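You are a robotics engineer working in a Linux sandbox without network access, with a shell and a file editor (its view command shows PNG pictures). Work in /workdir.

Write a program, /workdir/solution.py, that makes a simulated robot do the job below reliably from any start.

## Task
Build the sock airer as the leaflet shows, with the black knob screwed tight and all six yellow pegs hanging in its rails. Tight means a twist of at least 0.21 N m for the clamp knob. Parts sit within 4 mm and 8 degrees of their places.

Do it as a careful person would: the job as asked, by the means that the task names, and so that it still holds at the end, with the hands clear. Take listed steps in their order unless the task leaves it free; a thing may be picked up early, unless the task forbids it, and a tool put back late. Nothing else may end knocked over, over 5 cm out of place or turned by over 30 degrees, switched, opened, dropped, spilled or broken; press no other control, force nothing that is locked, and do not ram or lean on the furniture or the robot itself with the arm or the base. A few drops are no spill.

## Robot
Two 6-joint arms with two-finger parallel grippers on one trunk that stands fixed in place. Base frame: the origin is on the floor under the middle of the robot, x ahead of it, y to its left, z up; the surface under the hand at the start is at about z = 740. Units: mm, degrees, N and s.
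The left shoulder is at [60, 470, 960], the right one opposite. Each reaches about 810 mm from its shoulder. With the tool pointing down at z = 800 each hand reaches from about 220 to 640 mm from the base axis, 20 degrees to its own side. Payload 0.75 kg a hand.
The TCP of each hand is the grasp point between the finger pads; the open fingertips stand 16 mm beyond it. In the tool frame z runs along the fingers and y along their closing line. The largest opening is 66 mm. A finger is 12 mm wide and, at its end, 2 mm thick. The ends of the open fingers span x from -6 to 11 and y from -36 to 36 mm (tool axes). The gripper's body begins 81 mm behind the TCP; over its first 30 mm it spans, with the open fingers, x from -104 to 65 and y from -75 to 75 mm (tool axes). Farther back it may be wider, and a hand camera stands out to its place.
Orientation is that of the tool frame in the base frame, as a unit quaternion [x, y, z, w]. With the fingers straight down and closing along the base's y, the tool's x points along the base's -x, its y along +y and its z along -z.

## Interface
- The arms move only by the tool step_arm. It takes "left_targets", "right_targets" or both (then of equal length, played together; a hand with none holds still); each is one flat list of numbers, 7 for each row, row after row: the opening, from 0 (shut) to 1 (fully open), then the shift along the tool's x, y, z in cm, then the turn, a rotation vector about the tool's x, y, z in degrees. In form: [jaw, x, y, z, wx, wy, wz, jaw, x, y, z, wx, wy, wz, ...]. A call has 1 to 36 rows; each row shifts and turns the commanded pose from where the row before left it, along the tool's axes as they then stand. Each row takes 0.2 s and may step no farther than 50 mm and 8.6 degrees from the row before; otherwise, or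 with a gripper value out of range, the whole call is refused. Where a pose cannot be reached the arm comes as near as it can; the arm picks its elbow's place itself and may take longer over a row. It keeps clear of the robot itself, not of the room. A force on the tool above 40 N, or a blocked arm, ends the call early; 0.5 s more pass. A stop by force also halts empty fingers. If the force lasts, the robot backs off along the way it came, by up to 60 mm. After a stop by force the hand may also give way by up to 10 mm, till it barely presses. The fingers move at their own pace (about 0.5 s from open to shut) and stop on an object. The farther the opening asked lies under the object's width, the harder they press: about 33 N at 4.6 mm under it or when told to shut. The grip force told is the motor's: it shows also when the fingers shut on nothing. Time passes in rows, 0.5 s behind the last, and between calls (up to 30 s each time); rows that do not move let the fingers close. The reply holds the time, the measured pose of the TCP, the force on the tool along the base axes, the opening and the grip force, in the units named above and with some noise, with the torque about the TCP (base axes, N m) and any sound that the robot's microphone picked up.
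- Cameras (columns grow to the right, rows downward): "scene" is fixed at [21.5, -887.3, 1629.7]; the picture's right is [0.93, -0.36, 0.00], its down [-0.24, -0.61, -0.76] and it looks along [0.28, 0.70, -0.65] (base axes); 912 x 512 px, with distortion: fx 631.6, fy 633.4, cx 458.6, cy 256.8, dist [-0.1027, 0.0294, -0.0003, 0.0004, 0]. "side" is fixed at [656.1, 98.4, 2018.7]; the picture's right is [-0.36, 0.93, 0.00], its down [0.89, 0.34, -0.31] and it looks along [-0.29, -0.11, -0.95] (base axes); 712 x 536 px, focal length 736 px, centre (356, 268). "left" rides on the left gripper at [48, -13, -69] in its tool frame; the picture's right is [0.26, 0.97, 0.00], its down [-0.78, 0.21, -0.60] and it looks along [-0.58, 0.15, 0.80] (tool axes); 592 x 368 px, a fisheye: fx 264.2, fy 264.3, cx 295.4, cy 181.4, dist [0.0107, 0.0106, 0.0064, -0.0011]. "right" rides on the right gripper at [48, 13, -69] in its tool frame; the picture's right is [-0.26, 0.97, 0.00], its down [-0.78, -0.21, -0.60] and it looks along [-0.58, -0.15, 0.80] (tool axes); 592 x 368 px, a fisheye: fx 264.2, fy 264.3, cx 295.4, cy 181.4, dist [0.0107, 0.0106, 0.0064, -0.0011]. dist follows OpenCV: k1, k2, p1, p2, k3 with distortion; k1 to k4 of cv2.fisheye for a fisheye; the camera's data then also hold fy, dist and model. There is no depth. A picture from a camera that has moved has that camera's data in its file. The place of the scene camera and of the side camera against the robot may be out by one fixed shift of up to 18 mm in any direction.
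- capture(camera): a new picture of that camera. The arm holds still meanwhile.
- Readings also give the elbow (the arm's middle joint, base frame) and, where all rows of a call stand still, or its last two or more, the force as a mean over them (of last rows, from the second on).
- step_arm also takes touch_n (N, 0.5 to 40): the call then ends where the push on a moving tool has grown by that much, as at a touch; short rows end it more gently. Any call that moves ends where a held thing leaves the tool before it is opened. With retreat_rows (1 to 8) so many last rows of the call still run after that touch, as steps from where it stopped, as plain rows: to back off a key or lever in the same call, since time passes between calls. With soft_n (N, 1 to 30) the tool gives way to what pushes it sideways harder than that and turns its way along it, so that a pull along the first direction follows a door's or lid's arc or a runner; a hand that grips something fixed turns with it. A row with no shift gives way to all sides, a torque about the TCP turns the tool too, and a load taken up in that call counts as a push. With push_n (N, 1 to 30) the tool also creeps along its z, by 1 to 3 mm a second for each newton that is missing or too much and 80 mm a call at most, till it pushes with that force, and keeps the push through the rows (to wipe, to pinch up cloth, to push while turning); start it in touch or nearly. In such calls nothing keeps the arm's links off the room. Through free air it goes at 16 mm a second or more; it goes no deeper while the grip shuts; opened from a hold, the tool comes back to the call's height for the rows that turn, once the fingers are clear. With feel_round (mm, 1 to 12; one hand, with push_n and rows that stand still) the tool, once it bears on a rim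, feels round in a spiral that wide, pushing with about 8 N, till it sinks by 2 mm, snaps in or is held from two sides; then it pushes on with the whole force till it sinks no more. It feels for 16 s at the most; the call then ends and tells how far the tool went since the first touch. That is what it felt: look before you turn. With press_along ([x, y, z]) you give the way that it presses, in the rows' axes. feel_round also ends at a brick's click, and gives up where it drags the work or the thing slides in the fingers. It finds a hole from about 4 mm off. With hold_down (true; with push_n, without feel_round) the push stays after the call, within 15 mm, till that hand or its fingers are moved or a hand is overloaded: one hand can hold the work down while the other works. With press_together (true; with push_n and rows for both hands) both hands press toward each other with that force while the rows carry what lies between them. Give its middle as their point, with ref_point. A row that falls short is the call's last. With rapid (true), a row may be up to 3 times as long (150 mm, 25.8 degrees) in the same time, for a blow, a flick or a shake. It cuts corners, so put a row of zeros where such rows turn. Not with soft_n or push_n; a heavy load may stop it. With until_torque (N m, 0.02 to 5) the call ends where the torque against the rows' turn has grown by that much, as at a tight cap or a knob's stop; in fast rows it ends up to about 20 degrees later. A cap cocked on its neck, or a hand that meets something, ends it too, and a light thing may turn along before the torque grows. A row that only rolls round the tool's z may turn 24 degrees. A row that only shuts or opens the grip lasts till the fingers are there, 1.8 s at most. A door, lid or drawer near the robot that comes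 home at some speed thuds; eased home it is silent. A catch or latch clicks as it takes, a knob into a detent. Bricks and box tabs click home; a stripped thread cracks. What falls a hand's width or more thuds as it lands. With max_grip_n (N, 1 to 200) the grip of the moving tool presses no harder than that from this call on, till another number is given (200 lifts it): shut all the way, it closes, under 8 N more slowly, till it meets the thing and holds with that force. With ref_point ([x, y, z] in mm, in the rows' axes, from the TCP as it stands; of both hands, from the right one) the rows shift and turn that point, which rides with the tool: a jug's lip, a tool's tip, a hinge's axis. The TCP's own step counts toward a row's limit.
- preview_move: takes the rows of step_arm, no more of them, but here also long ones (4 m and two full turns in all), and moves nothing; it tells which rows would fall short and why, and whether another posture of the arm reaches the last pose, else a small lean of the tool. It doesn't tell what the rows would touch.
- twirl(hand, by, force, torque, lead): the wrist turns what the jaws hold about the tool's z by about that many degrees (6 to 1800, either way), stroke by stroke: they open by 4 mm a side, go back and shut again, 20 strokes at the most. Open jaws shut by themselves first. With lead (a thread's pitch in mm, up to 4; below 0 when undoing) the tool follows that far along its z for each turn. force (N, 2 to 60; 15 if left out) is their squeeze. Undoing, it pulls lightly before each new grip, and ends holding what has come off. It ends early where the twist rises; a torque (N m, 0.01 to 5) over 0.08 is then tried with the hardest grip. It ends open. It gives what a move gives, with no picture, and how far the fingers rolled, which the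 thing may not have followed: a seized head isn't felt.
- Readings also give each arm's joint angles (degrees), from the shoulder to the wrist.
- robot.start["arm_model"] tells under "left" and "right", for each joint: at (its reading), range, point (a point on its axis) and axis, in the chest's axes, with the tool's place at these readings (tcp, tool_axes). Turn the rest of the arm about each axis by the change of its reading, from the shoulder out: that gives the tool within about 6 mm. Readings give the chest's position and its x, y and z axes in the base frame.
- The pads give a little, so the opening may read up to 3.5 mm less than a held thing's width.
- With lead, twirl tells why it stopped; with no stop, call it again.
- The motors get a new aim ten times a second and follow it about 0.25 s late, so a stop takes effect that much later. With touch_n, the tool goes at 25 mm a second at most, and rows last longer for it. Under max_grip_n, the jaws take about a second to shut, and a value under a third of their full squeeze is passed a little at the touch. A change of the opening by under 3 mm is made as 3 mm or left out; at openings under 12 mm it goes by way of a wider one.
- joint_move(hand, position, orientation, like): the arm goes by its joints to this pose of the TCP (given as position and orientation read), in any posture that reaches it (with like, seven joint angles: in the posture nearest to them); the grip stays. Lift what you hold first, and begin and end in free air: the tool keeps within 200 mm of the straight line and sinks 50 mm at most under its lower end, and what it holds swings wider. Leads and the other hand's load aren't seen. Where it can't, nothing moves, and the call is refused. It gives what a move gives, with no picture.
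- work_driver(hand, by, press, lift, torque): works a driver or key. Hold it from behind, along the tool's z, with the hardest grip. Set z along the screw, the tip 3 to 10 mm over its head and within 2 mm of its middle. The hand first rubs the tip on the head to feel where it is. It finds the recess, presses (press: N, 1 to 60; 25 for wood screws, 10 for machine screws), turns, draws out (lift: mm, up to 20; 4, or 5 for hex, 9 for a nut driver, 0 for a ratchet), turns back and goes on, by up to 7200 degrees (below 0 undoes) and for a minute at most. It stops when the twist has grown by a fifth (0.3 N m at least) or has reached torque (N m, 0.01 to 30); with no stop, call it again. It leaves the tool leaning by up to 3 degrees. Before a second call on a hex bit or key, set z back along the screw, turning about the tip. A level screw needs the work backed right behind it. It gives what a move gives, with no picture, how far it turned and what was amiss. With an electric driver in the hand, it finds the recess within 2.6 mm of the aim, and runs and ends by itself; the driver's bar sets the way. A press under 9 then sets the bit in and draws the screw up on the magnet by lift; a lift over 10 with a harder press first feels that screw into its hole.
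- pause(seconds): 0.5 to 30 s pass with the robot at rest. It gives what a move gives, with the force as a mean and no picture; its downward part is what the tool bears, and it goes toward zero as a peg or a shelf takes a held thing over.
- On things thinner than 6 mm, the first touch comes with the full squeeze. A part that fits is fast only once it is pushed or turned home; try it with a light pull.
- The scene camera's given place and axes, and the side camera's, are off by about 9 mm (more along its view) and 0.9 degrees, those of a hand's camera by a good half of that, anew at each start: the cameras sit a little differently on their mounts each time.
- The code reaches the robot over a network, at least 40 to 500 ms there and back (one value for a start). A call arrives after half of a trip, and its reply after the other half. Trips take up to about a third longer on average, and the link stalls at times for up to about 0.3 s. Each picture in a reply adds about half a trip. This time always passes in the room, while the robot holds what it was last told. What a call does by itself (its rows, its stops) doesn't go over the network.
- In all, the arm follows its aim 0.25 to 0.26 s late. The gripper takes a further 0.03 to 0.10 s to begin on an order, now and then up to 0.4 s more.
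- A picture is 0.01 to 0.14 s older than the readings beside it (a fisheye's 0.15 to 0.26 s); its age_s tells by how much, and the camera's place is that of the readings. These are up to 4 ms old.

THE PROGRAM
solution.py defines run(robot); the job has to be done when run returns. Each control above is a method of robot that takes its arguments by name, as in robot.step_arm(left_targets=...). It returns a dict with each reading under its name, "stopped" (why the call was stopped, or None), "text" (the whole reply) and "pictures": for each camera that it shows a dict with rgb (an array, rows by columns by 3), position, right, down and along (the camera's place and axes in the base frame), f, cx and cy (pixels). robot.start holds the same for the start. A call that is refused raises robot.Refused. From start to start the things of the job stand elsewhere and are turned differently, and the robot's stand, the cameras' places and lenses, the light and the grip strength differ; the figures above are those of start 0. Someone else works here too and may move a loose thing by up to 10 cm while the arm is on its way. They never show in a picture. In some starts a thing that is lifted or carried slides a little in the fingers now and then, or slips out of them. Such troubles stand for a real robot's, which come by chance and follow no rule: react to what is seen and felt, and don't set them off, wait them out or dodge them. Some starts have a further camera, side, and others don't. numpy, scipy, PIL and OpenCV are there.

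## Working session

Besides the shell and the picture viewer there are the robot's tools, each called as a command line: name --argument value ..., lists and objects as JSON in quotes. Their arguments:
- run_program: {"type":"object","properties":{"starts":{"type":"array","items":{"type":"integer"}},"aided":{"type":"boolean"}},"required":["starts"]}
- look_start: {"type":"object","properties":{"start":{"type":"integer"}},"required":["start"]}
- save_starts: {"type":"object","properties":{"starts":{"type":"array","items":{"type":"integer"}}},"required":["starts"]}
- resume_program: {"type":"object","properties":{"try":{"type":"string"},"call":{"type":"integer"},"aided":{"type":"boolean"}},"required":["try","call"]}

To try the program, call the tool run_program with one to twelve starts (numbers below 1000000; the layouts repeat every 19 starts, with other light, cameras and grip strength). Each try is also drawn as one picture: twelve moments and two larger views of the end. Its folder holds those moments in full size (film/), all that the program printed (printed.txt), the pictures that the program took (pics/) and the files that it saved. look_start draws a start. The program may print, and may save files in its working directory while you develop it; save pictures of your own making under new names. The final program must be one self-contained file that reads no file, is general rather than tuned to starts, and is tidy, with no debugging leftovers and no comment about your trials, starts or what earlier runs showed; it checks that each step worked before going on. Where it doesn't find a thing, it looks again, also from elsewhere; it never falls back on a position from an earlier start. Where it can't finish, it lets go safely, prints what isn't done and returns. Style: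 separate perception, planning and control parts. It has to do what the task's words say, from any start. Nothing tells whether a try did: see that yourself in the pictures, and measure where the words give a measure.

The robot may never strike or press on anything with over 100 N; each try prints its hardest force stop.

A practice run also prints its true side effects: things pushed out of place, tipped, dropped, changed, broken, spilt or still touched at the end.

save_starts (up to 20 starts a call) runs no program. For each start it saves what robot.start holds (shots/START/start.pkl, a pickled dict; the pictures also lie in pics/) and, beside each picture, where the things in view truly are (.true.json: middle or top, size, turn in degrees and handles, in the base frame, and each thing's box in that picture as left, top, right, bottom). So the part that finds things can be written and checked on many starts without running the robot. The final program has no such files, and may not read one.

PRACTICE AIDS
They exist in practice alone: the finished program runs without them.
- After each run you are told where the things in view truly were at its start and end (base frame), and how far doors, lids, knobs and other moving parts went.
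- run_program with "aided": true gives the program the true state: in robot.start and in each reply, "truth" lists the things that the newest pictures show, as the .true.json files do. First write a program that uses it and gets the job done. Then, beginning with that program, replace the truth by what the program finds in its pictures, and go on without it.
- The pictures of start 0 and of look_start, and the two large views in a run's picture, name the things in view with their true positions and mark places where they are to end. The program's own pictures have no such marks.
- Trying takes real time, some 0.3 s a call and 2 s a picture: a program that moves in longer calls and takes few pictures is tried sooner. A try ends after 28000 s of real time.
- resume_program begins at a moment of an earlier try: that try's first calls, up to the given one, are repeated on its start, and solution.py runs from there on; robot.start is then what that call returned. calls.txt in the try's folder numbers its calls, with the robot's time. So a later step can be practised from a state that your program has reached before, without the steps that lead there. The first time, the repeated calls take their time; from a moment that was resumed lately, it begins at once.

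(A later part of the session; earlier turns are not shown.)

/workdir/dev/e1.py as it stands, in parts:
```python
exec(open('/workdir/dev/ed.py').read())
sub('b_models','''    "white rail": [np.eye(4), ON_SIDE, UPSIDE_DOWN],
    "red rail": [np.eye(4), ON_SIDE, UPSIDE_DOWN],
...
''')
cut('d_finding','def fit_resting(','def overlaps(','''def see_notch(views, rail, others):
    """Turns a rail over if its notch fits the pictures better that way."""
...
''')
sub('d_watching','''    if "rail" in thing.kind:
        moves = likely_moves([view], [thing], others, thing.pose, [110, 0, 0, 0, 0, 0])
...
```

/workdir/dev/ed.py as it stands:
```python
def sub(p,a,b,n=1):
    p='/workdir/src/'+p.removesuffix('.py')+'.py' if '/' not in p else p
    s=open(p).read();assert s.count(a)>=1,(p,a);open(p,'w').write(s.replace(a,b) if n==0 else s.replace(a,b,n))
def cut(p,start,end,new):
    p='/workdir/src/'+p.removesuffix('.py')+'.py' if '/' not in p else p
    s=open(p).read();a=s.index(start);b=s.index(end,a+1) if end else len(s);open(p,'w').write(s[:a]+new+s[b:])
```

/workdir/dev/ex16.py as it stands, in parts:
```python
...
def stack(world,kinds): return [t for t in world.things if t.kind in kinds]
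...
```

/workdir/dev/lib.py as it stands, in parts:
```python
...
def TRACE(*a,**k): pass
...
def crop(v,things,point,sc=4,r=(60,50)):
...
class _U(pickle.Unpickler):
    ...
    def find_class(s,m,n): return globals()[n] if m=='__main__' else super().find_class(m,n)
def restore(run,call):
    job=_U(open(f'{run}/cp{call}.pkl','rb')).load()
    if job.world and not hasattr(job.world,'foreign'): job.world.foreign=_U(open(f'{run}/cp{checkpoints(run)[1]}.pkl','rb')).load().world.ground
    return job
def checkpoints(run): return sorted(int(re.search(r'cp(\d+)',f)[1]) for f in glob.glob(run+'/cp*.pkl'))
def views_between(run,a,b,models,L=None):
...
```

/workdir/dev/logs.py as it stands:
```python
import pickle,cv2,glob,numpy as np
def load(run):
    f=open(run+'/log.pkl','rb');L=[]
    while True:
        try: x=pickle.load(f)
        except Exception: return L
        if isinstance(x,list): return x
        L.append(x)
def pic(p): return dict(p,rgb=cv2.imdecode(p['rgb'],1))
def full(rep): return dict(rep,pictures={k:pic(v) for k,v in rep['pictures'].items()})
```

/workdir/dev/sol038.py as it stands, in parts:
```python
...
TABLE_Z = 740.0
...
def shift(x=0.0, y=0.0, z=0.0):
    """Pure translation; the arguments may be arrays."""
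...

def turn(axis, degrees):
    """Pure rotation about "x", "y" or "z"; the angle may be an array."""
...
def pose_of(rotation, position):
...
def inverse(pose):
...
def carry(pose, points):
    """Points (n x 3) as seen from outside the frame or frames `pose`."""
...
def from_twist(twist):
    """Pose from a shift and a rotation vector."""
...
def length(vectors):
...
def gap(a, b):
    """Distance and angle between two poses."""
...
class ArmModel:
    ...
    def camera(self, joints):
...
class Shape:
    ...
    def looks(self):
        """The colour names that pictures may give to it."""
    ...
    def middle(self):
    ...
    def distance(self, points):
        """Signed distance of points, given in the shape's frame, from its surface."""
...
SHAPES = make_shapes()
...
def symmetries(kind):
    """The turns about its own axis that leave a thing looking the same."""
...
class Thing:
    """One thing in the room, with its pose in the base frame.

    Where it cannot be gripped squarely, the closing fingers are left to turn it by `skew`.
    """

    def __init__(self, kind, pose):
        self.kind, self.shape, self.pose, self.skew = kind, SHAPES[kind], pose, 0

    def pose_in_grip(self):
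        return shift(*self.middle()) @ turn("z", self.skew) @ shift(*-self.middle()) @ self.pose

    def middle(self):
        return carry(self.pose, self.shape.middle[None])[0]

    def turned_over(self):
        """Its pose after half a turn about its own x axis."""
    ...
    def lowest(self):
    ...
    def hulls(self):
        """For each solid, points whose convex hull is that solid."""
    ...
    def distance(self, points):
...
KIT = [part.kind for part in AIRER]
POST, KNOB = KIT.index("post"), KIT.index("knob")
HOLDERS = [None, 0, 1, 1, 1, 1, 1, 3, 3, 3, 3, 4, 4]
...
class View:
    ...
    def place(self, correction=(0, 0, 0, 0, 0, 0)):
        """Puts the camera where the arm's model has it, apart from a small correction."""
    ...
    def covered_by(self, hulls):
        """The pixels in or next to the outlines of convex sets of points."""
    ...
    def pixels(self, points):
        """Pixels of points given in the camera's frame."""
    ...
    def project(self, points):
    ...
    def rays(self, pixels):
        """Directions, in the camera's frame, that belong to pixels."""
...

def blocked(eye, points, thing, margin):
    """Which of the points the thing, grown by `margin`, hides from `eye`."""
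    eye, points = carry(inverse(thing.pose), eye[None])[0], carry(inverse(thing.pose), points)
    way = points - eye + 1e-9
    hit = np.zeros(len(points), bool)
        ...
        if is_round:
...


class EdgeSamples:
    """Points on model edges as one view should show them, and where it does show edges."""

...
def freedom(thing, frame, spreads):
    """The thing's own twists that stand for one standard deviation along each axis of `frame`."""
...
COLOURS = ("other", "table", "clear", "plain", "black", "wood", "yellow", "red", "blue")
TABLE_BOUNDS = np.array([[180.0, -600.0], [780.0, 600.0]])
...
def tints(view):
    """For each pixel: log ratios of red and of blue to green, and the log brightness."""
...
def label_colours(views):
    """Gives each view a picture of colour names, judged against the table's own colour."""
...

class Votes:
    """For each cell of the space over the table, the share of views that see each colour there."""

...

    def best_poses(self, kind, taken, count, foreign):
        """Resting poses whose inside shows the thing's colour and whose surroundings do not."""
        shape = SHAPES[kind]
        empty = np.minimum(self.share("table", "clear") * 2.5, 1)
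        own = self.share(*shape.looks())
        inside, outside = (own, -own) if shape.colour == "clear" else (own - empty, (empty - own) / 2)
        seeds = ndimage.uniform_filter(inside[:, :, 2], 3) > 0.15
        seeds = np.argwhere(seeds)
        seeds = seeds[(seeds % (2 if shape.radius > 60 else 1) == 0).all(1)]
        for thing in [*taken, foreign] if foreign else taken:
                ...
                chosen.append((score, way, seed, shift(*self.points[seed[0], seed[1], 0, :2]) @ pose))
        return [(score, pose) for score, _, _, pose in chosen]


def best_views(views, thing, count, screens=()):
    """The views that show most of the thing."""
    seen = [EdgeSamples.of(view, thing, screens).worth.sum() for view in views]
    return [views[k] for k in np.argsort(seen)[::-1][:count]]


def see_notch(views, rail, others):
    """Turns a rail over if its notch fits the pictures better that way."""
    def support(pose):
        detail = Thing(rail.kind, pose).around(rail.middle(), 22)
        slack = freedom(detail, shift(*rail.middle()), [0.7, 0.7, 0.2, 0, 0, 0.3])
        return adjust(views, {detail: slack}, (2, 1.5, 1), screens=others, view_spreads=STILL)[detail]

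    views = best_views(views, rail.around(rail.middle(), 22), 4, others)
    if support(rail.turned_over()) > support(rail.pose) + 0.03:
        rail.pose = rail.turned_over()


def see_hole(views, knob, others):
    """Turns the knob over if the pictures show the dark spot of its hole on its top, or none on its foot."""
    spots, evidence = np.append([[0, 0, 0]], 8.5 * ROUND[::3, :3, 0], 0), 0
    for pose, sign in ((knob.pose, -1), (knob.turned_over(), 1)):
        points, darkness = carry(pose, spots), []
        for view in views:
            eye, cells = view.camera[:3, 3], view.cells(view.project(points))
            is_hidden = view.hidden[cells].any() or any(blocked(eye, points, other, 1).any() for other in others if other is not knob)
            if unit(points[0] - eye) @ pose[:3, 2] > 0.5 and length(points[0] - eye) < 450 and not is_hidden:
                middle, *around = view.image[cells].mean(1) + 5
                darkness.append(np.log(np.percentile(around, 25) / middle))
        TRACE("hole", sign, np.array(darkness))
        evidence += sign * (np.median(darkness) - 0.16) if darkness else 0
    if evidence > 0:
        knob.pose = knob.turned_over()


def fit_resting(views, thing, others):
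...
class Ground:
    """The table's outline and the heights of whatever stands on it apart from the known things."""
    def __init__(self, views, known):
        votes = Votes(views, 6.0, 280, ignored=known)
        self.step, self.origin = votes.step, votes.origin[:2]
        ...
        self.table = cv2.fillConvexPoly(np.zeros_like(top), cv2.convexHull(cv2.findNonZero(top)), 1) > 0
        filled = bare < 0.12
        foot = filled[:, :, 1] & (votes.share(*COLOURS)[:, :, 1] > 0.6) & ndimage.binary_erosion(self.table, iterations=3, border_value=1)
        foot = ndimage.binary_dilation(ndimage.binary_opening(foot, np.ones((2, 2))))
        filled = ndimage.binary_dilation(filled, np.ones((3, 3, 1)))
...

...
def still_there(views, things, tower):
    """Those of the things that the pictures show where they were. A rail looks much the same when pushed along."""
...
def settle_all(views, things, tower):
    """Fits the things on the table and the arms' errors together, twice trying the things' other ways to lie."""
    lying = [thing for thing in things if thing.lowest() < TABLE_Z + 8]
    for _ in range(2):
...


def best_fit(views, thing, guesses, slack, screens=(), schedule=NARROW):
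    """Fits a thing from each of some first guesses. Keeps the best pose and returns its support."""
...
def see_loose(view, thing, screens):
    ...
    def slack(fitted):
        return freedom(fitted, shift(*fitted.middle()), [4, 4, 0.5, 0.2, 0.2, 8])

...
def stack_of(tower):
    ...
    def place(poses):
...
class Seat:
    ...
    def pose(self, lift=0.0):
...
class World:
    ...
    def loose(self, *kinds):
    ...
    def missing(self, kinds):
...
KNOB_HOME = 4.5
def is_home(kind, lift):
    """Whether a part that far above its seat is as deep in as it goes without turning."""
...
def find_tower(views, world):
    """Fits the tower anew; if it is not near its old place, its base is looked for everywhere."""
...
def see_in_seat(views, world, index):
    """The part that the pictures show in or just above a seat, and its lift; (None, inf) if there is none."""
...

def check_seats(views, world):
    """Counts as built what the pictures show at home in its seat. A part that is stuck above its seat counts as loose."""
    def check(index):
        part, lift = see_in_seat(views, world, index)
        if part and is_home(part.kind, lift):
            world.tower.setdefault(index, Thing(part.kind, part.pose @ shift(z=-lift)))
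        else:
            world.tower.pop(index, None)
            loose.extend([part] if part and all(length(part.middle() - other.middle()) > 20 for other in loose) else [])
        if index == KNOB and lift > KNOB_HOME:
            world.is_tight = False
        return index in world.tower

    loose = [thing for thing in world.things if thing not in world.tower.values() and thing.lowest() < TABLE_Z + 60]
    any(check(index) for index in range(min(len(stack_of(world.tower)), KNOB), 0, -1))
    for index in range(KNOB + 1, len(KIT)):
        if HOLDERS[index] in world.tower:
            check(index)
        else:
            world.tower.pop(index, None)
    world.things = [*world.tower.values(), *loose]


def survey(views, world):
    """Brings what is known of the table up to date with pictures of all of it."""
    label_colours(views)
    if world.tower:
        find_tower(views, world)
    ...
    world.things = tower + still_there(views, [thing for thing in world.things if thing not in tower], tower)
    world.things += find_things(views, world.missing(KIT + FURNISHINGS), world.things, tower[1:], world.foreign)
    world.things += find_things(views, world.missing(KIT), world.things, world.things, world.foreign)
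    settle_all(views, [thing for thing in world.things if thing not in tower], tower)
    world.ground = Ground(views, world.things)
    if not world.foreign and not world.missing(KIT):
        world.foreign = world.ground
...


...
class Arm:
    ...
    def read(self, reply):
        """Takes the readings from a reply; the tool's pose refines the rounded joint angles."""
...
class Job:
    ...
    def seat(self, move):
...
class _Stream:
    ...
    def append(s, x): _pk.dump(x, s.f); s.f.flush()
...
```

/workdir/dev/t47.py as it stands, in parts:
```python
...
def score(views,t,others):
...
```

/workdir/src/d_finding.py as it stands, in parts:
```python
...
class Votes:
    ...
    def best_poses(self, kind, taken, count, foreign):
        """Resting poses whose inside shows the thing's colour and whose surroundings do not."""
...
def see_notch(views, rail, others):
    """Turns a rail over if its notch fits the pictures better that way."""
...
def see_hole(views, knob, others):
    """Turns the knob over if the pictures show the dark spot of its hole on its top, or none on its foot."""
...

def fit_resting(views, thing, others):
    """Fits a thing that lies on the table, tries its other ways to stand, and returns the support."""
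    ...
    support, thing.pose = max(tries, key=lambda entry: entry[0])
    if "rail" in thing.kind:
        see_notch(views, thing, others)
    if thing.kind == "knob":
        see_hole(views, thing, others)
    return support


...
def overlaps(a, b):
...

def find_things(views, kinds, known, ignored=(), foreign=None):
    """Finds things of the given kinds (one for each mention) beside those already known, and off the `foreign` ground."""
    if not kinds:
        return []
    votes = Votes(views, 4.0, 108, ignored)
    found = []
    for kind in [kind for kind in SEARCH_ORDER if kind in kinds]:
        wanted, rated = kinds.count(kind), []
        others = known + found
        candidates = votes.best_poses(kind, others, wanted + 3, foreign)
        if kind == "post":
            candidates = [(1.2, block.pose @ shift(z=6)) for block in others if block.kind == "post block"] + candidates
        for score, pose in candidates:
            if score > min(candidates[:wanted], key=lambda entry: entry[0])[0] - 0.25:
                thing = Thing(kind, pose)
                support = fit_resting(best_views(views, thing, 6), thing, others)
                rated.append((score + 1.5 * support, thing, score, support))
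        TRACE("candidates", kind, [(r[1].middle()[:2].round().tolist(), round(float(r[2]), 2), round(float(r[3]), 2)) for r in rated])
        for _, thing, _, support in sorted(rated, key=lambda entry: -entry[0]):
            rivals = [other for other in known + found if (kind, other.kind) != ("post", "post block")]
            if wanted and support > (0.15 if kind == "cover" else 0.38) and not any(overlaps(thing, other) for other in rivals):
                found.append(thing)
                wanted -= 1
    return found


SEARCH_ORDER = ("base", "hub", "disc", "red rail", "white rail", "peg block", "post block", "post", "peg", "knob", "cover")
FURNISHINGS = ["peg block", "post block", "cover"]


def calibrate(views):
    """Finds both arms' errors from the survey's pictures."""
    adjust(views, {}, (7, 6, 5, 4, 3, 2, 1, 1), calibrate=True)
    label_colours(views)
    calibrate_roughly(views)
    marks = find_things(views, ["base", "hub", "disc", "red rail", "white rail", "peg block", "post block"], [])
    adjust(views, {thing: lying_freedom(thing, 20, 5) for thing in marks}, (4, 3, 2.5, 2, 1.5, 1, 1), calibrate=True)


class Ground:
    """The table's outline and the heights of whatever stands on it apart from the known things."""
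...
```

```bash
cd /workdir; export OMP_NUM_THREADS=1; cp -r src /tmp/src_before_askew; cat > /tmp/e7.py <<'E'
exec(open('/workdir/dev/ed.py').read())
cut('c_vision','def blocked','class EdgeSamples','''def meeting(eye, points, thing, margin):
    """At what share of the way from `eye` to each point the sight meets the thing, grown by `margin`; inf if never."""
    eye, points = carry(inverse(thing.pose), eye[None])[0], carry(inverse(thing.pose), points)
    way = points - eye + 1e-9
    first = np.full(len(points), np.inf)
    for centre, half, is_round in thing.shape.solids:
        ends = (centre - eye + np.array([[[-1]], [[1]]]) * (half + margin)) / way
        enter, leave = ends.min(0).max(1), ends.max(0).min(1)
        if is_round:
            a, b = (way[:, :2] ** 2).sum(1), way[:, :2] @ (eye - centre)[:2]
            root = np.sqrt(np.maximum(b * b - a * (length((eye - centre)[:2]) ** 2 - (half[0] + margin) ** 2), 0))
            enter, leave = np.maximum(enter, (-b - root) / a), np.minimum(leave, (-b + root) / a)
        first = np.where((enter < leave) & (leave > 0), np.minimum(first, enter), first)
    return first


def blocked(eye, points, thing, margin):
    """Which of the points the thing, grown by `margin`, hides from `eye`."""
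    return meeting(eye, points, thing, margin) < 1


''')
cut('d_finding','class Votes','    def best_poses','''def sight_around(view, things):
    """For each pixel its colour name, and how far it lets one see: not at all where it shows one of the things."""
    return view.labels, np.where(view.hidden | view.covered_by(hull for thing in things for hull in thing.hulls()), 0, np.inf)


def sight_up_to(view, things):
    """The same, but the sight reaches up to the things, and their own colours count as the table's."""
    labels, ranges = view.labels.copy(), np.where(view.hidden, 0, np.inf)
    for thing in things:
        covered = view.covered_by(thing.hulls())
        points = carry(view.camera, view.rays(np.argwhere(covered)[:, ::-1]))
        ranges[covered] = np.minimum(ranges[covered], meeting(view.camera[:3, 3], points, thing, 1))
        labels[covered & np.isin(labels, [COLOURS.index(name) for name in (thing.shape.colour, "plain")])] = COLOURS.index("table")
    return labels, ranges


class Votes:
    """For each cell of the space over the table, the share of views that see each colour there, apart from known things."""

    def __init__(self, views, step, height, known=(), sight=sight_around):
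        self.step = step
        self.origin = np.append(TABLE_BOUNDS[0], TABLE_Z + step / 2)
        axes = [np.arange(low, high, step) for low, high in zip(self.origin, [*TABLE_BOUNDS[1], TABLE_Z + height])]
        self.points = np.stack(np.meshgrid(*map(np.float32, axes), indexing="ij"), -1)
        points = self.points.reshape(-1, 3)
        votes = np.zeros((len(COLOURS), len(points)), np.float32)
        for view in views:
            labels, ranges = sight(view, known)
            for some in np.array_split(np.arange(len(points)), 40):
                local = carry(inverse(view.camera).astype(np.float32), points[some])
                cells, distances = view.cells(view.pixels(local)), length(local)
                votes[labels[cells], some] += (distances < ranges[cells]) * (350 / np.maximum(distances, 300)) ** 3
        votes /= votes.sum(0) + 0.2
        self.shares = votes.reshape(len(COLOURS), *self.points.shape[:3])

    def share(self, *colours):
        return sum(self.shares[COLOURS.index(colour)] for colour in colours)

    def signs_of(self, shape):
        """For each cell, how much speaks for its lying inside such a thing, and how much for its lying just outside."""
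        own, empty = self.share(*shape.looks()), np.minimum(self.share("table", "clear") * 2.5, 1)
        return (own, -own) if shape.colour == "clear" else (own - empty, (empty - own) / 2)

''')
sub('d_finding','''        empty = np.minimum(self.share("table", "clear") * 2.5, 1)
        own = self.share(*shape.looks())
        inside, outside = (own, -own) if shape.colour == "clear" else (own - empty, (empty - own) / 2)
        seeds = ndimage.uniform_filter(inside[:, :, 2], 3) > 0.15
        seeds = np.argwhere(seeds)
''','''        inside, outside = self.signs_of(shape)
        seeds = np.argwhere(ndimage.uniform_filter(inside[:, :, 2], 3) > 0.15)
''')
sub('d_finding','''        return [(score, pose) for score, _, _, pose in chosen]
''','''        return [(score, pose) for score, _, _, pose in chosen]

    def poses_askew(self, kind, taken, count):
        """The same for any attitude and height: random poses round likely cells are bred toward the best score."""
        def scores(poses):
            return sum(ndimage.map_coordinates(volume, ((carry(poses, cloud) - self.origin) / self.step).T, order=1, cval=beyond).mean(0)
                       for volume, cloud, beyond in ((inside, body, -1), (outside, halo, 0.3)))

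        shape, rng = SHAPES[kind], np.random.default_rng(0)
        inside, outside = self.signs_of(shape)
        inside, outside = (np.concatenate([volume[:, :, :1], volume[:, :, 1:]], 2) for volume in (inside, outside))
        seeds = self.points[ndimage.uniform_filter(inside, 2) > 0.3]
        for thing in taken:
            seeds = seeds[thing.distance(seeds) > 3]
        if not len(seeds):
            return []
        body, halo = (rng.permutation(shape.cloud(2.5, *bounds))[:70] - shape.middle for bounds in ((-99, -2.5), (5, 9)))
        poses = pose_of(Rotation.random(30000, rng).as_matrix(), rng.choice(seeds, 30000)) @ shift(*-rng.choice(body, 30000).T)
        for spread, kept in ((6, 400), (5, 200), (4, 100), (3, 60), (2, 60), (1.2, 60), (0.6, 60)):
            merits = scores(poses)
            parents = poses[np.argsort(-merits)[:kept]] if len(poses) == 30000 else poses[np.sort(best_of_broods(merits, kept))]
            twists = rng.normal(size=(len(parents), 40, 6)) * spread * np.repeat([0.6, 35 / shape.radius], 3)
            twists[:, 0] = 0
            poses = (parents[:, None] @ from_twist(twists)).reshape(-1, 4, 4)
        merits, chosen = scores(poses), []
        outlines = carry(poses, (shape.corners - shape.middle)[::7] * [0, 0, 1] + (shape.corners - shape.middle)[::7] * [1, 0, 0] * ("rail" in kind))
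        while len(chosen) < count and merits.max() > 0.2:
            k = merits.argmax()
            chosen.append((merits[k], poses[k] @ shift(*-shape.middle)))
            merits[length(outlines - outlines[k]).max(1) < 8] = -1
        return chosen


def best_of_broods(merits, kept):
    broods = merits.reshape(-1, 40)
    best = broods.argmax(1) + 40 * np.arange(len(broods))
    return best[np.argsort(-merits[best])[:kept]]
''')
sub('d_finding','Votes(views, 6.0, 280, ignored=known)','Votes(views, 6.0, 280, known)')
E
python /tmp/e7.py; cat > dev/t62.py <<'E'
import lib
from lib import *
def go(r,a,b,kind,true):
    run=f'/workdir/runs/{r}';job=restore(run,a);w=job.world;views=views_between(run,a,b,job.models)[-16:];survey(views,w)
    t0=time.time();V=Votes(views,4.0,108,w.things,sight_up_to);t1=time.time();c=V.poses_askew(kind,[*w.things,w.foreign],5);print(r,w.missing(KIT),'%.1f %.1f'%(t1-t0,time.time()-t1),true)
    ims=[]
    for s,p in c:
        t=Thing(kind,p);m=t.middle();vs=best_views(views,t,6,w.things)
        sup=best_fit(vs,t,[p],lambda f:freedom(f,shift(*f.middle()),[3,3,3,10,10,10]),w.things,(3,2,1.5,1));print('%.2f %.2f'%(s,sup),m,t.middle(),t.pose[:3,2])
        if not ims: ims=[crop(v,[t],t.middle(),4,(35,30)) for v in vs[:4]]
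    return np.hstack(ims) if ims else np.zeros((240,1120,3),np.uint8)
cv2.imwrite('/workdir/view/a.png',np.vstack([go('037_start54',342,376,'knob',(364,-138,792)),go('037_start55',553,585,'knob',(385,-29,772))]))
E
cd dev; python t62.py
```

```text
Traceback (most recent call last):
  File "/workdir/dev/t62.py", line 12, in <module>
    cv2.imwrite('/workdir/view/a.png',np.vstack([go('037_start54',342,376,'knob',(364,-138,792)),go('037_start55',553,585,'knob',(385,-29,772))]))
                                                 ~~^^^^^^^^^^^^^^^^^^^^^^^^^^^^^^^^^^^^^^^^^^^^^
  File "/workdir/dev/t62.py", line 5, in go
    t0=time.time();V=Votes(views,4.0,108,w.things,sight_up_to);t1=time.time();c=V.poses_askew(kind,[*w.things,w.foreign],5);print(r,w.missing(KIT),'%.1f %.1f'%(t1-t0,time.time()-t1),true)
                                                                                ~~~~~~~~~~~~~^^^^^^^^^^^^^^^^^^^^^^^^^^^^^^
  File "/workdir/all.py", line 952, in poses_askew
    poses = (parents[:, None] @ from_twist(twists)).reshape(-1, 4, 4)
                                ~~~~~~~~~~^^^^^^^^
  File "/workdir/all.py", line 67, in from_twist
    return pose_of(Rotation.from_rotvec(twist[..., 3:], degrees=True).as_matrix(), twist[..., :3])
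                   ~~~~~~~~~~~~~~~~~~~~^^^^^^^^^^^^^^^^^^^^^^^^^^^^^^
  File "scipy/spatial/transform/_rotation.pyx", line 1280, in scipy.spatial.transform._rotation.Rotation.from_rotvec
ValueError: Expected `rot_vec` to have shape (3,) or (N, 3), got (400, 40, 3)
```

View /workdir/view/a.png

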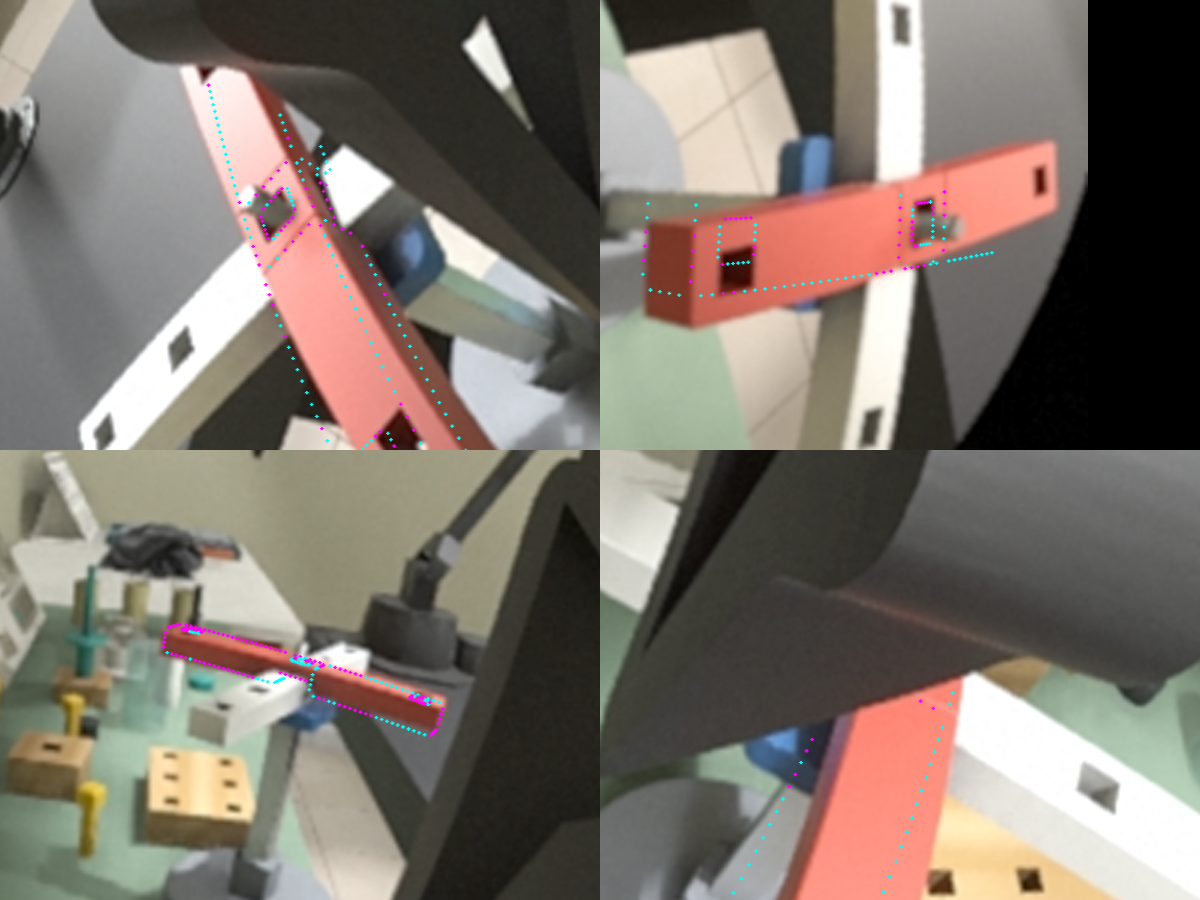

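```bash
cd /workdir; export OMP_NUM_THREADS=1; cat > /tmp/e8.py <<'E'
exec(open('/workdir/dev/ed.py').read())
cut('d_finding','    def poses_askew','def best_views','''    def poses_askew(self, kind, taken, count):
        """The same for any attitude and height: the best of many random poses are shaken toward a better score."""
        def score(poses):
            return sum(ndimage.map_coordinates(volume, ((carry(poses, cloud) - self.origin) / self.step).T, order=1, cval=beyond).mean(0)
                       for volume, cloud, beyond in ((inside, body, -1), (outside, halo, 0.3)))

        shape, rng = SHAPES[kind], np.random.default_rng(0)
        inside, outside = self.signs_of(shape)
        seeds = self.points[ndimage.uniform_filter(inside, 2) > 0.3]
        for thing in taken:
            seeds = seeds[thing.distance(seeds) > 3]
        if not len(seeds):
            return []
        body, halo = (rng.permutation(shape.cloud(2.5, *bounds))[:70] - shape.middle for bounds in ((-99, -2.5), (5, 9)))
        poses = pose_of(Rotation.random(40000, rng).as_matrix(), rng.choice(seeds, 40000)) @ shift(*-rng.choice(body, 40000).T)
        poses = poses[np.argsort(-score(poses))[:300]]
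        scores = score(poses)
        for spread in np.geomspace(6, 0.7, 150):
            shaken = poses @ from_twist(rng.normal(size=(300, 6)) * spread * np.repeat([0.6, 35 / shape.radius], 3))
            fresh = score(shaken)
            poses, scores = np.where((fresh > scores)[:, None, None], shaken, poses), np.maximum(fresh, scores)
        chosen = []
        while len(chosen) < count and scores.max() > 0.2:
            k = scores.argmax()
            chosen.append((scores[k], poses[k] @ shift(*-shape.middle)))
            distances, angles = gap(poses[k] @ symmetries(kind)[:, None], poses) if 0 else gap(poses[k], poses)
            scores[(distances < 12) & (angles < 20)] = -1
        return chosen


''')
sub('d_finding','gap(poses[k] @ symmetries(kind)[:, None], poses) if 0 else ','')
E
python /tmp/e8.py; cd dev; sed -i 's/w.foreign\],5)/w.foreign],10)/' t62.py; python t62.py
```

```text
037_start54 ['knob'] 2.6 2.6 (364, -138, 792)
1.10 0.34 [ 371.66 -503.96  834.2 ] [ 370.17 -504.68  834.01] [ 0.37  0.93 -0.03]
1.06 0.21 [ 386.82 -589.91  832.67] [ 386.79 -589.21  833.57] [-0.95  0.   -0.32]
1.05 0.45 [ 245.89 -512.97  832.35] [ 243.05 -514.53  833.41] [ 0.15 -0.94  0.3 ]
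1.05 0.25 [ 386.99 -588.51  836.29] [ 387.12 -590.41  837.07] [-0.09 -0.92 -0.37]
1.05 0.49 [ 247.63 -512.56  833.9 ] [ 246.42 -516.44  834.34] [0.99 0.05 0.14]
1.04 0.44 [ 248.22 -516.07  815.33] [ 247.3  -520.02  814.26] [1.   0.02 0.02]
1.03 0.49 [ 246.67 -511.89  834.26] [ 243.96 -513.79  834.52] [-0.08 -0.96  0.27]
1.03 0.16 [728.26 333.37 837.69] [729.48 332.15 838.62] [-0.08 -0.11  0.99]
1.03 0.26 [ 386.18 -586.52  835.72] [ 386.3  -586.17  837.18] [-0.46 -0.38 -0.8 ]
1.02 0.28 [ 367.76 -501.14  835.72] [ 367.51 -500.54  835.49] [-0.68 -0.32 -0.65]
037_start55 ['knob'] 2.6 2.9 (385, -29, 772)
1.07 0.23 [ 382.07 -557.08  834.05] [ 382.29 -556.33  835.02] [-0.34  0.91 -0.25]
1.06 0.27 [ 377.63 -560.29  834.24] [ 376.11 -561.22  835.54] [-0.97 -0.08 -0.24]
1.04 0.24 [ 379.   -589.22  832.8 ] [ 377.07 -590.17  833.02] [ 0.04 -0.98  0.2 ]
1.03 0.23 [ 382.98 -556.32  834.82] [ 383.51 -556.16  835.78] [-0.57  0.57 -0.59]
1.03 0.21 [ 379.1  -588.97  836.18] [ 378.42 -588.97  837.08] [-0.99 -0.1  -0.03]
1.03 0.22 [ 379.51 -586.99  834.6 ] [ 377.92 -588.48  835.3 ] [-0.27  0.01  0.96]
1.02 0.11 [723.77 328.12 834.95] [723.97 329.41 833.45] [-0.59  0.2  -0.78]
1.02 0.25 [ 725.27 -326.49  836.18] [ 727.55 -326.33  838.51] [-0.68  0.07 -0.73]
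1.01 0.11 [ 740.71 -386.9   834.97] [ 740.18 -388.05  834.99] [-0.95  0.1  -0.31]
1.01 0.26 [725.18 245.17 836.91] [727.38 246.04 835.44] [0.16 0.03 0.99]
```

```bash
cd /workdir; export OMP_NUM_THREADS=1; cat > /tmp/e9.py <<'E'
exec(open('/workdir/dev/ed.py').read())
cut('d_finding','    def poses_askew','def best_views','''    def poses_askew(self, kind, known, foreign, count):
        """The same for a thing that lies on or against others: the best of many random poses are shaken toward a better score."""
        def at(volume, poses, points, beyond):
            return ndimage.map_coordinates(volume, ((carry(poses, points) - self.origin) / self.step).T, order=1, cval=beyond)

        def score(poses):
            floating = np.maximum(at(gaps, poses, body, 0).min(0) - 7, 0)
            return at(inside, poses, body, -1).mean(0) + at(outside, poses, halo, 0.3).mean(0) - floating / 25

        shape, rng, points = SHAPES[kind], np.random.default_rng(0), self.points.reshape(-1, 3)
        inside, outside = self.signs_of(shape)
        gaps = np.min([points[:, 2] - TABLE_Z] + [thing.distance(points) for thing in known], 0).reshape(inside.shape)
        is_open = foreign.is_open[foreign.cells(points)[:2] + (np.minimum(foreign.cells(points)[2], 40),)].reshape(inside.shape)
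        inside = np.where(gaps < -1, -1, np.where(is_open, inside, np.minimum(inside, -0.3)))
        seeds = self.points[(ndimage.uniform_filter(inside, 2) > 0.3) & (gaps > 3)]
        if not len(seeds):
            return []
        body, halo = (rng.permutation(shape.cloud(2.5, *bounds))[:70] - shape.middle for bounds in ((-99, -2.5), (5, 9)))
        poses = pose_of(Rotation.random(40000, rng).as_matrix(), rng.choice(seeds, 40000)) @ shift(*-rng.choice(body, 40000).T)
        poses = poses[np.argsort(-score(poses))[:300]]
        scores = score(poses)
        for spread in np.geomspace(6, 0.7, 150):
            shaken = poses @ from_twist(rng.normal(size=(300, 6)) * spread * np.repeat([0.6, 35 / shape.radius], 3))
            fresh = score(shaken)
            poses, scores = np.where((fresh > scores)[:, None, None], shaken, poses), np.maximum(fresh, scores)
        chosen = []
        while len(chosen) < count and scores.max() > 0.2:
            k = scores.argmax()
            chosen.append((scores[k], poses[k] @ shift(*-shape.middle)))
            distances, angles = gap(poses[k], poses)
            scores[(distances < 12) & (angles < 20)] = -1
        return chosen


''')
sub('d_finding','''        filled = bare < 0.12
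''','''        filled = bare < 0.12
        self.is_open = self.table[..., None] & ~ndimage.binary_dilation(filled & (votes.share(*COLOURS) > 0.6))
''')
E
python /tmp/e9.py; cd dev; python - <<'E'
s=open('lib.py').read()
s=s.replace("def restore(run,call):","""def first_ground(run):
    cps=checkpoints(run);job=_U(open(f'{run}/cp{cps[1]}.pkl','rb')).load();views=views_between(run,0,cps[1],job.models);label_colours(views);return Ground(views,job.world.things)
def restore(run,call):""")
open('lib.py','w').write(s)
E
sed -i 's/\[\*w.things,w.foreign\],10)/w.things,first_ground(run),8)/' t62.py; python t62.py
```

```text
037_start54 ['knob'] 2.6 8.6 (364, -138, 792)
1.06 0.34 [ 365.65 -502.93  837.87] [ 364.79 -504.42  840.11] [-0.62 -0.77 -0.1 ]
1.04 0.31 [ 364.51 -500.01  835.82] [ 365.06 -501.3   833.47] [0.27 0.96 0.03]
1.03 0.33 [ 365.63 -502.75  837.12] [ 365.54 -503.74  839.06] [0.47 0.88 0.05]
1.03 0.34 [ 365.82 -501.36  838.29] [ 367.23 -502.02  838.35] [0.25 0.97 0.01]
1.03 0.23 [ 366.31 -502.01  837.63] [ 365.94 -502.86  837.52] [0.44 0.07 0.89]
1.03 0.40 [ 363.67 -501.84  837.55] [ 364.57 -502.96  840.2 ] [-0.39 -0.92  0.02]
1.02 0.27 [ 365.87 -501.4   836.06] [ 366.86 -501.56  836.39] [-0.14  0.19  0.97]
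1.02 0.33 [ 367.11 -502.76  835.45] [ 368.3  -503.47  836.15] [0.27 0.96 0.05]
037_start55 ['knob'] 2.4 9.1 (385, -29, 772)
0.98 0.53 [387.7  -28.02 769.12] [386.8  -27.69 770.47] [-0.56  0.51  0.65]
0.97 0.48 [387.8  -33.69 767.44] [387.62 -29.7  769.71] [ 0.69 -0.54  0.49]
0.97 0.46 [384.91 -32.45 768.18] [385.65 -29.81 769.13] [-0.25 -0.76  0.6 ]
0.97 0.67 [389.13 -27.82 770.66] [386.74 -27.11 771.13] [0.4  0.92 0.02]
0.96 0.48 [385.95 -32.64 769.17] [385.53 -30.32 769.8 ] [-0.31 -0.8   0.51]
0.96 0.52 [386.93 -32.46 768.23] [386.64 -28.76 770.33] [-0.54 -0.81  0.24]
0.96 0.44 [387.01 -34.98 766.71] [388.04 -33.58 764.57] [-0.27 -0.76  0.59]
0.95 0.38 [387.72 -33.97 767.44] [386.67 -31.64 768.  ] [-0.38 -0.72  0.58]
```

```bash
cd /workdir; export OMP_NUM_THREADS=1; cat > /tmp/e10.py <<'E'
exec(open('/workdir/dev/ed.py').read())
cut('d_finding','        def at(volume','        if not len(seeds):','''        def at(volume, points):
            return ndimage.map_coordinates(volume, ((points - self.origin) / self.step).T, order=1, mode="nearest")

        def score(poses):
            points = carry(poses, body)
            floating, sunk = at(gaps, points).min(0) - 7, TABLE_Z + 2 - points[..., 2].min(1)
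            return (at(inside, points) + at(outside, carry(poses, halo))).mean(0) - np.maximum(np.maximum(floating, sunk), 0) / 20

        shape, rng = SHAPES[kind], np.random.default_rng(0)
        inside, outside = self.signs_of(shape)
        gaps = functools.reduce(np.minimum, (thing.distance(self.points) for thing in known), self.points[..., 2] - TABLE_Z)
        inside = np.where(gaps < -1, -1, np.where(foreign.is_open[foreign.cells(self.points)].T, inside, np.minimum(inside, -0.3)))
        seeds = self.points[(ndimage.uniform_filter(inside, 2) > 0.3) & (gaps > 3)]
''')
cut('d_finding','def find_things','SEARCH_ORDER =','''def find_things(views, kinds, known, ignored=(), foreign=None):
    """Finds things of the given kinds (one for each mention) beside those already known, and off the `foreign` ground."""
    if not kinds:
        return []
    votes = Votes(views, 4.0, 108, ignored)
    found = []
    for kind in [kind for kind in SEARCH_ORDER if kind in kinds]:
        wanted, rated = kinds.count(kind), []
        others = known + found
        candidates = votes.best_poses(kind, others, wanted + 3, foreign)
        if kind == "post":
            candidates = [(1.2, block.pose @ shift(z=6)) for block in others if block.kind == "post block"] + candidates
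        for score, pose in candidates:
            if score > min(candidates[:wanted], key=lambda entry: entry[0])[0] - 0.25:
                thing = Thing(kind, pose)
                thing.support = fit_resting(best_views(views, thing, 6), thing, others)
                rated.append((score + 1.5 * thing.support, thing))
        TRACE("candidates", kind, [(r[1].middle()[:2].round().tolist(), round(float(r[0]), 2), round(float(r[1].support), 2)) for r in rated])
        for _, thing in sorted(rated, key=lambda entry: -entry[0]):
            rivals = [other for other in known + found if (kind, other.kind) != ("post", "post block")]
            if wanted and thing.support > (0.15 if kind == "cover" else 0.38) and not any(overlaps(thing, other) for other in rivals):
                found.append(thing)
                wanted -= 1
    return found


def fit_askew(views, thing, others):
    """Fits a thing that may lie in any attitude, and settles which way up it is."""
    def slack(fitted):
        return freedom(fitted, shift(*fitted.middle()), [3, 3, 3, 10, 10, 10])

    thing.is_askew, views = True, best_views(views, thing, 6, others)
    about_middle = thing.pose @ shift(*thing.shape.middle)
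    rolls = turn("x" if "rail" in thing.kind else "z", [0] if thing.kind in ("disc", "knob") else [0, 30, 60, 90])
    thing.support = best_fit(views, thing, about_middle @ rolls @ shift(*-thing.shape.middle), slack, others, (3, 2, 1.5, 1, 1))
    if thing.kind in ("hub", "disc", "knob") and thing.pose[2, 2] < 0:
        thing.pose = thing.turned_over()
    see_way_up(views, thing, others)
    return thing


def find_fallen(views, kind, known, foreign):
    """The best fit for a part that has come to lie on or against other things; None if there is none."""
    candidates = Votes(views, 4.0, 160, known, sight_up_to).poses_askew(kind, known, foreign, 10)
    rated = [(score, fit_askew(views, Thing(kind, pose), known)) for score, pose in candidates]
    TRACE("fallen", kind, [(t.middle().round().tolist(), round(float(s), 2), round(float(t.support), 2)) for s, t in rated])
    rated = [(score + 1.5 * thing.support, thing) for score, thing in rated if thing.support > 0.45]
    return max(rated, key=lambda entry: entry[0], default=(0, None))[1]


''')
sub('d_finding','''    if "rail" in thing.kind:
        see_notch(views, thing, others)
    if thing.kind == "knob":
        see_hole(views, thing, others)
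    return support
''','''    see_way_up(views, thing, others)
    return support
''')
sub('d_finding','def fit_resting','''def see_way_up(views, thing, others):
    if "rail" in thing.kind:
        see_notch(views, thing, others)
    if thing.kind == "knob":
        see_hole(views, thing, others)


def fit_resting''')
sub('b_models','''    Where it cannot be gripped squarely, the closing fingers are left to turn it by `skew`.
    """

    def __init__(self, kind, pose):
        self.kind, self.shape, self.pose, self.skew = kind, SHAPES[kind], pose, 0
''','''    `support` tells how well the pictures bore it out when it was found. It `is_askew` if it lies on or against other
    things. Where it cannot be gripped squarely, the closing fingers are left to turn it by `skew`.
    """

    def __init__(self, kind, pose):
        self.kind, self.shape, self.pose = kind, SHAPES[kind], pose
        self.support, self.is_askew, self.skew = 1.0, False, 0
''')
sub('d_watching','lying = [thing for thing in things if thing.lowest() < TABLE_Z + 8]','lying = [thing for thing in things if not thing.is_askew]')
sub('d_watching','''                fit_resting(best_views''','''                thing.support = fit_resting(best_views''')
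sub('d_watching','return freedom(fitted, shift(*fitted.middle()), [4, 4, 0.5, 0.2, 0.2, 8])','return freedom(fitted, shift(*fitted.middle()), [4, 4, 1.5, 3, 3, 8] if thing.is_askew else [4, 4, 0.5, 0.2, 0.2, 8])')
sub('e_world','''def survey(views, world):''','''def look_for_fallen(views, world):
    """Looks on and against other things for the parts that are missing, or that fit poorly as lying on the table."""
    for thing in [thing for thing in world.loose() if thing.kind != "base" and thing.support < 0.6]:
        world.things.remove(thing)
        other = find_fallen(views, thing.kind, world.things, world.foreign)
        world.things.append(other if other and other.support > thing.support + 0.07 else thing)
    for kind in world.missing(KIT[1:]):
        world.things += filter(None, [find_fallen(views, kind, world.things, world.foreign)])


def survey(views, world):''')
sub('e_world','''    world.ground = Ground(views, world.things)
''','''    if world.foreign:
        look_for_fallen(views, world)
    world.ground = Ground(views, world.things)
''')
E
python /tmp/e10.py; grep -n "def cells(self, points)" -A3 src/d_finding.py; sed -i 's/votes = Votes(views, 6.0, 280, known)/votes = Votes(views, 6.0, 280, known)/' src/d_finding.py; cat > dev/t62.py <<'E'
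import lib
from lib import *
def go(r,a,b):
    run=f'/workdir/runs/{r}';job=restore(run,a);w=job.world;w.foreign=first_ground(run);views=views_between(run,a,b,job.models)[-16:]
    for t in w.things: t.__dict__.setdefault('support',1.);t.__dict__.setdefault('is_askew',False)
    lib.TRACE=lambda *x,**k:print(*x) if x[0] in('fallen','hole') and (x[0]!='hole' or len(x[2])) and x[0]=='fallen' else 0
    t0=time.time();survey(views,w);print(r,w.missing(KIT),'%.1f'%(time.time()-t0),[(t.kind,round(t.support,2)) for t in w.loose()]);out=[]
    for t in w.loose():
        if t.is_askew: print(t.kind,t.middle(),t.pose[:3,2]);out.append(np.hstack([crop(v,[t],t.middle(),4,(35,30)) for v in best_views(views,t,4,w.things)]))
    return out
cv2.imwrite('/workdir/view/a.png',np.vstack(go('037_start54',342,376)+go('037_start55',553,585)))
E
cd dev; python t62.py
```

```text
372:    def cells(self, points):
373-        cells = (points - [*(self.origin - self.step / 2), TABLE_Z]) / self.step
374-        return tuple(np.clip(cells, 0, np.array(self.free.shape) - 1).astype(int).T)
375-
fallen knob [([318.0, -99.0, 904.0], 0.6, 0.22), ([323.0, -100.0, 907.0], 0.57, 0.27), ([374.0, -95.0, 762.0], 0.56, 0.36), ([370.0, -95.0, 761.0], 0.56, 0.23), ([373.0, -95.0, 765.0], 0.56, 0.24), ([326.0, -102.0, 908.0], 0.54, 0.22), ([370.0, -95.0, 762.0], 0.54, 0.26), ([325.0, -97.0, 910.0], 0.53, 0.23), ([324.0, -99.0, 905.0], 0.53, 0.18), ([320.0, -98.0, 898.0], 0.53, 0.31)]
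037_start54 ['knob'] 43.6 [('peg', np.float64(0.8)), ('peg', np.float64(0.75)), ('peg', np.float64(0.73)), ('peg', np.float64(0.75)), ('peg', np.float64(0.78)), ('peg', np.float64(0.77)), ('post', np.float64(0.8))]
fallen post [([615.0, -480.0, 819.0], 0.69, 0.3), ([603.0, -472.0, 819.0], 0.67, 0.29), ([594.0, -470.0, 842.0], 0.67, 0.31), ([608.0, -478.0, 816.0], 0.67, 0.29), ([609.0, -470.0, 809.0], 0.67, 0.25), ([603.0, -472.0, 818.0], 0.67, 0.3), ([582.0, -461.0, 838.0], 0.67, 0.31), ([594.0, -467.0, 843.0], 0.66, 0.33), ([596.0, -469.0, 819.0], 0.66, 0.29), ([604.0, -473.0, 817.0], 0.66, 0.32)]
fallen knob [([387.0, -28.0, 771.0], 0.97, 0.53), ([387.0, -29.0, 769.0], 0.95, 0.43), ([388.0, -29.0, 770.0], 0.95, 0.52), ([387.0, -27.0, 771.0], 0.95, 0.67), ([387.0, -28.0, 770.0], 0.95, 0.5), ([387.0, -29.0, 770.0], 0.95, 0.51), ([388.0, -34.0, 765.0], 0.95, 0.43), ([387.0, -28.0, 770.0], 0.94, 0.47), ([388.0, -34.0, 766.0], 0.94, 0.4), ([388.0, -34.0, 765.0], 0.94, 0.43)]
037_start55 [] 54.8 [('peg', np.float64(0.78)), ('peg', np.float64(0.65)), ('peg', np.float64(0.7)), ('peg', np.float64(0.77)), ('peg', np.float64(0.74)), ('peg', np.float64(0.75)), ('post', np.float64(0.52)), ('knob', np.float64(0.67))]
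knob [386.73 -27.33 771.09] [0.42 0.91 0.02]
```

```bash
cd /workdir; export OMP_NUM_THREADS=1; cat > /tmp/e11.py <<'E'
exec(open('/workdir/dev/ed.py').read())
cut('e_world','def check_seats','def look_for_fallen','''def check_seats(views, world):
    """Counts as built what the pictures show at home in its seat. A part that is stuck above its seat counts as loose."""
    def check(index):
        part, lift = see_in_seat(views, world, index)
        if part:
            loose[:] = [other for other in loose if other.kind != part.kind or length(other.middle() - part.middle()) > 20]
        if part and is_home(part.kind, lift):
            world.tower.setdefault(index, Thing(part.kind, part.pose @ shift(z=-lift)))
        else:
            world.tower.pop(index, None)
            stuck.extend([part] if part else [])
        if index == KNOB and lift > KNOB_HOME:
            world.is_tight = False
        return index in world.tower

    loose, stuck = [thing for thing in world.things if thing not in world.tower.values() and thing.lowest() < TABLE_Z + 60], []
    any(check(index) for index in range(min(len(stack_of(world.tower)), KNOB), 0, -1))
    for index in range(KNOB + 1, len(KIT)):
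        if HOLDERS[index] in world.tower:
            check(index)
        else:
            world.tower.pop(index, None)
    world.things = [*world.tower.values(), *loose]
    return stuck


''')
cut('e_world','def survey','    world.things += find_things(views, world.missing(KIT + FURN','''def survey(views, world):
    """Brings what is known of the table up to date with pictures of all of it."""
    label_colours(views)
    stuck = []
    if world.tower:
        find_tower(views, world)
        stuck = check_seats(views, world)
        for view in views:
            view.place()
    if len(world.tower) == 1 and not stuck:
        world.tower = {}
    tower = [*world.tower.values(), *stuck]
    world.things = tower + still_there(views, [thing for thing in world.things if thing not in tower], tower)
''')
E
python /tmp/e11.py; cat > dev/t63.py <<'E'
from lib import *
PAL=np.array([[128,0,128],[0,110,0],[255,255,0],[200,200,200],[0,0,0],[60,130,190],[0,230,255],[0,0,255],[255,0,0]],np.uint8)
def labelcrop(v,labels,point,sc=4,r=(35,30)):
    im=cv2.resize(PAL[labels],None,fx=sc,fy=sc,interpolation=cv2.INTER_NEAREST)[::-1,::-1];p=v.project(point[None])[0];h,w=im.shape[:2];x,y=int(w-p[0]*sc),int(h-p[1]*sc)
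    im=cv2.copyMakeBorder(im.copy(),400,400,400,400,0);return im[400+y-r[1]*sc:400+y+r[1]*sc,400+x-r[0]*sc:400+x+r[0]*sc].copy()
if __name__=='__main__':
    run='/workdir/runs/037_start54';job=restore(run,376);w=job.world;views=views_between(run,342,376,job.models)[-16:];label_colours(views);g=first_ground(run)
    P=np.array([372,-139,792.]);t=Thing('knob',shift(*P-[0,0,11]));print(g.is_open[g.cells(P+np.outer(np.arange(-18,19,6),Z))])
    vs=best_views(views,t,4,w.things)
    cv2.imwrite('/workdir/view/a.png',np.vstack([np.hstack([crop(v,[],P,4,(35,30)) for v in vs]),np.hstack([labelcrop(v,v.labels,P) for v in vs])]))
E
cd dev; python t63.py
```

```text
[ True  True  True  True  True  True  True]
```

View /workdir/view/a.png

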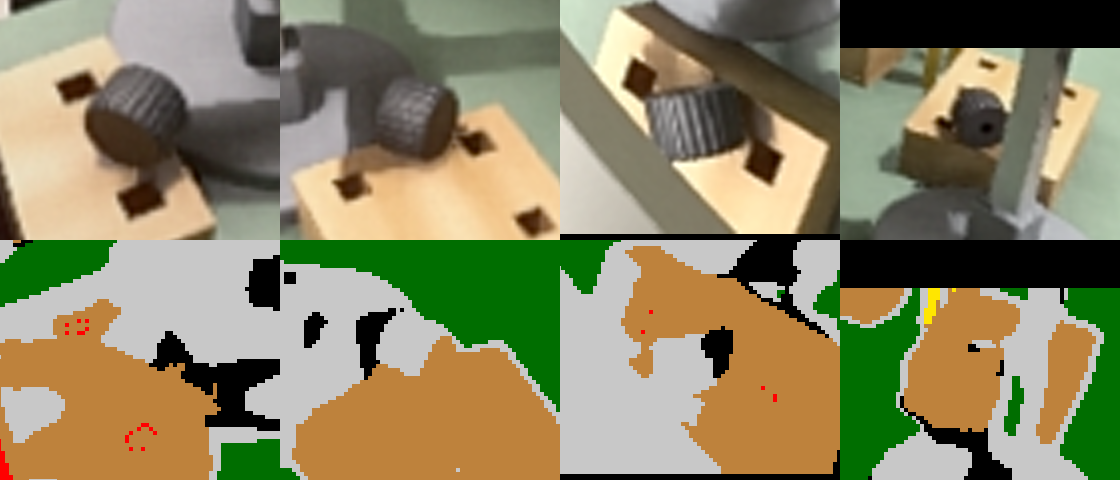

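```bash
cd /workdir; export OMP_NUM_THREADS=1; cat > /tmp/e12.py <<'E'
exec(open('/workdir/dev/ed.py').read())
cut('d_finding','def sight_up_to','class Votes','''def sight_up_to(view, things):
    """The same, but the sight reaches up to the things, and their own colours count as the table's unless they are dark."""
    labels, ranges, light = view.labels.copy(), np.where(view.hidden, 0, np.inf), tints(view)[2]
    for thing in things:
        covered = view.covered_by(thing.hulls()) & ~view.hidden
        points = carry(view.camera, view.rays(np.argwhere(covered)[:, ::-1]))
        ranges[covered] = np.minimum(ranges[covered], meeting(view.camera[:3, 3], points, thing, 1))
        own = covered & np.isin(view.labels, [COLOURS.index(name) for name in (thing.shape.colour, "plain")])
        if own.any():
            labels[own] = np.where(light[own] < np.percentile(light[own], 70) - 0.5, COLOURS.index("black"), COLOURS.index("table"))
    return labels, ranges


''')
E
python /tmp/e12.py; cd dev; python t62.py
```

```text
fallen knob [([375.0, -142.0, 789.0], 0.95, 0.39), ([378.0, -138.0, 789.0], 0.94, 0.47), ([372.0, -96.0, 766.0], 0.93, 0.25), ([376.0, -138.0, 787.0], 0.93, 0.44), ([370.0, -98.0, 767.0], 0.93, 0.29), ([376.0, -138.0, 788.0], 0.93, 0.48), ([375.0, -138.0, 788.0], 0.93, 0.48), ([377.0, -137.0, 790.0], 0.92, 0.41), ([370.0, -98.0, 767.0], 0.92, 0.27), ([376.0, -56.0, 767.0], 0.92, 0.17)]
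037_start54 [] 38.9 [('peg', np.float64(0.8)), ('peg', np.float64(0.75)), ('peg', np.float64(0.73)), ('peg', np.float64(0.75)), ('peg', np.float64(0.78)), ('peg', np.float64(0.77)), ('post', np.float64(0.8)), ('knob', np.float64(0.48))]
knob [ 375.39 -137.87  787.93] [ 0.91 -0.27  0.32]
fallen post [([378.0, -22.0, 767.0], 0.71, 0.19), ([384.0, -25.0, 762.0], 0.7, 0.22), ([381.0, -23.0, 763.0], 0.69, 0.24), ([379.0, -29.0, 763.0], 0.68, 0.21), ([594.0, -468.0, 843.0], 0.68, 0.31), ([383.0, -30.0, 765.0], 0.68, 0.18), ([603.0, -471.0, 819.0], 0.67, 0.3), ([582.0, -463.0, 838.0], 0.67, 0.32), ([379.0, -22.0, 763.0], 0.66, 0.21), ([379.0, -28.0, 764.0], 0.66, 0.2)]
fallen knob [([360.0, -8.0, 767.0], 0.89, 0.28), ([381.0, -2.0, 766.0], 0.89, 0.33), ([380.0, -3.0, 764.0], 0.89, 0.28), ([382.0, -2.0, 764.0], 0.88, 0.3), ([382.0, -5.0, 764.0], 0.88, 0.27), ([384.0, -3.0, 767.0], 0.88, 0.28), ([381.0, -2.0, 765.0], 0.88, 0.28), ([382.0, -1.0, 767.0], 0.88, 0.38), ([379.0, -0.0, 765.0], 0.87, 0.31), ([381.0, -4.0, 763.0], 0.87, 0.3)]
037_start55 ['knob'] 59.8 [('peg', np.float64(0.78)), ('peg', np.float64(0.65)), ('peg', np.float64(0.7)), ('peg', np.float64(0.77)), ('peg', np.float64(0.74)), ('peg', np.float64(0.75)), ('post', np.float64(0.52))]
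```

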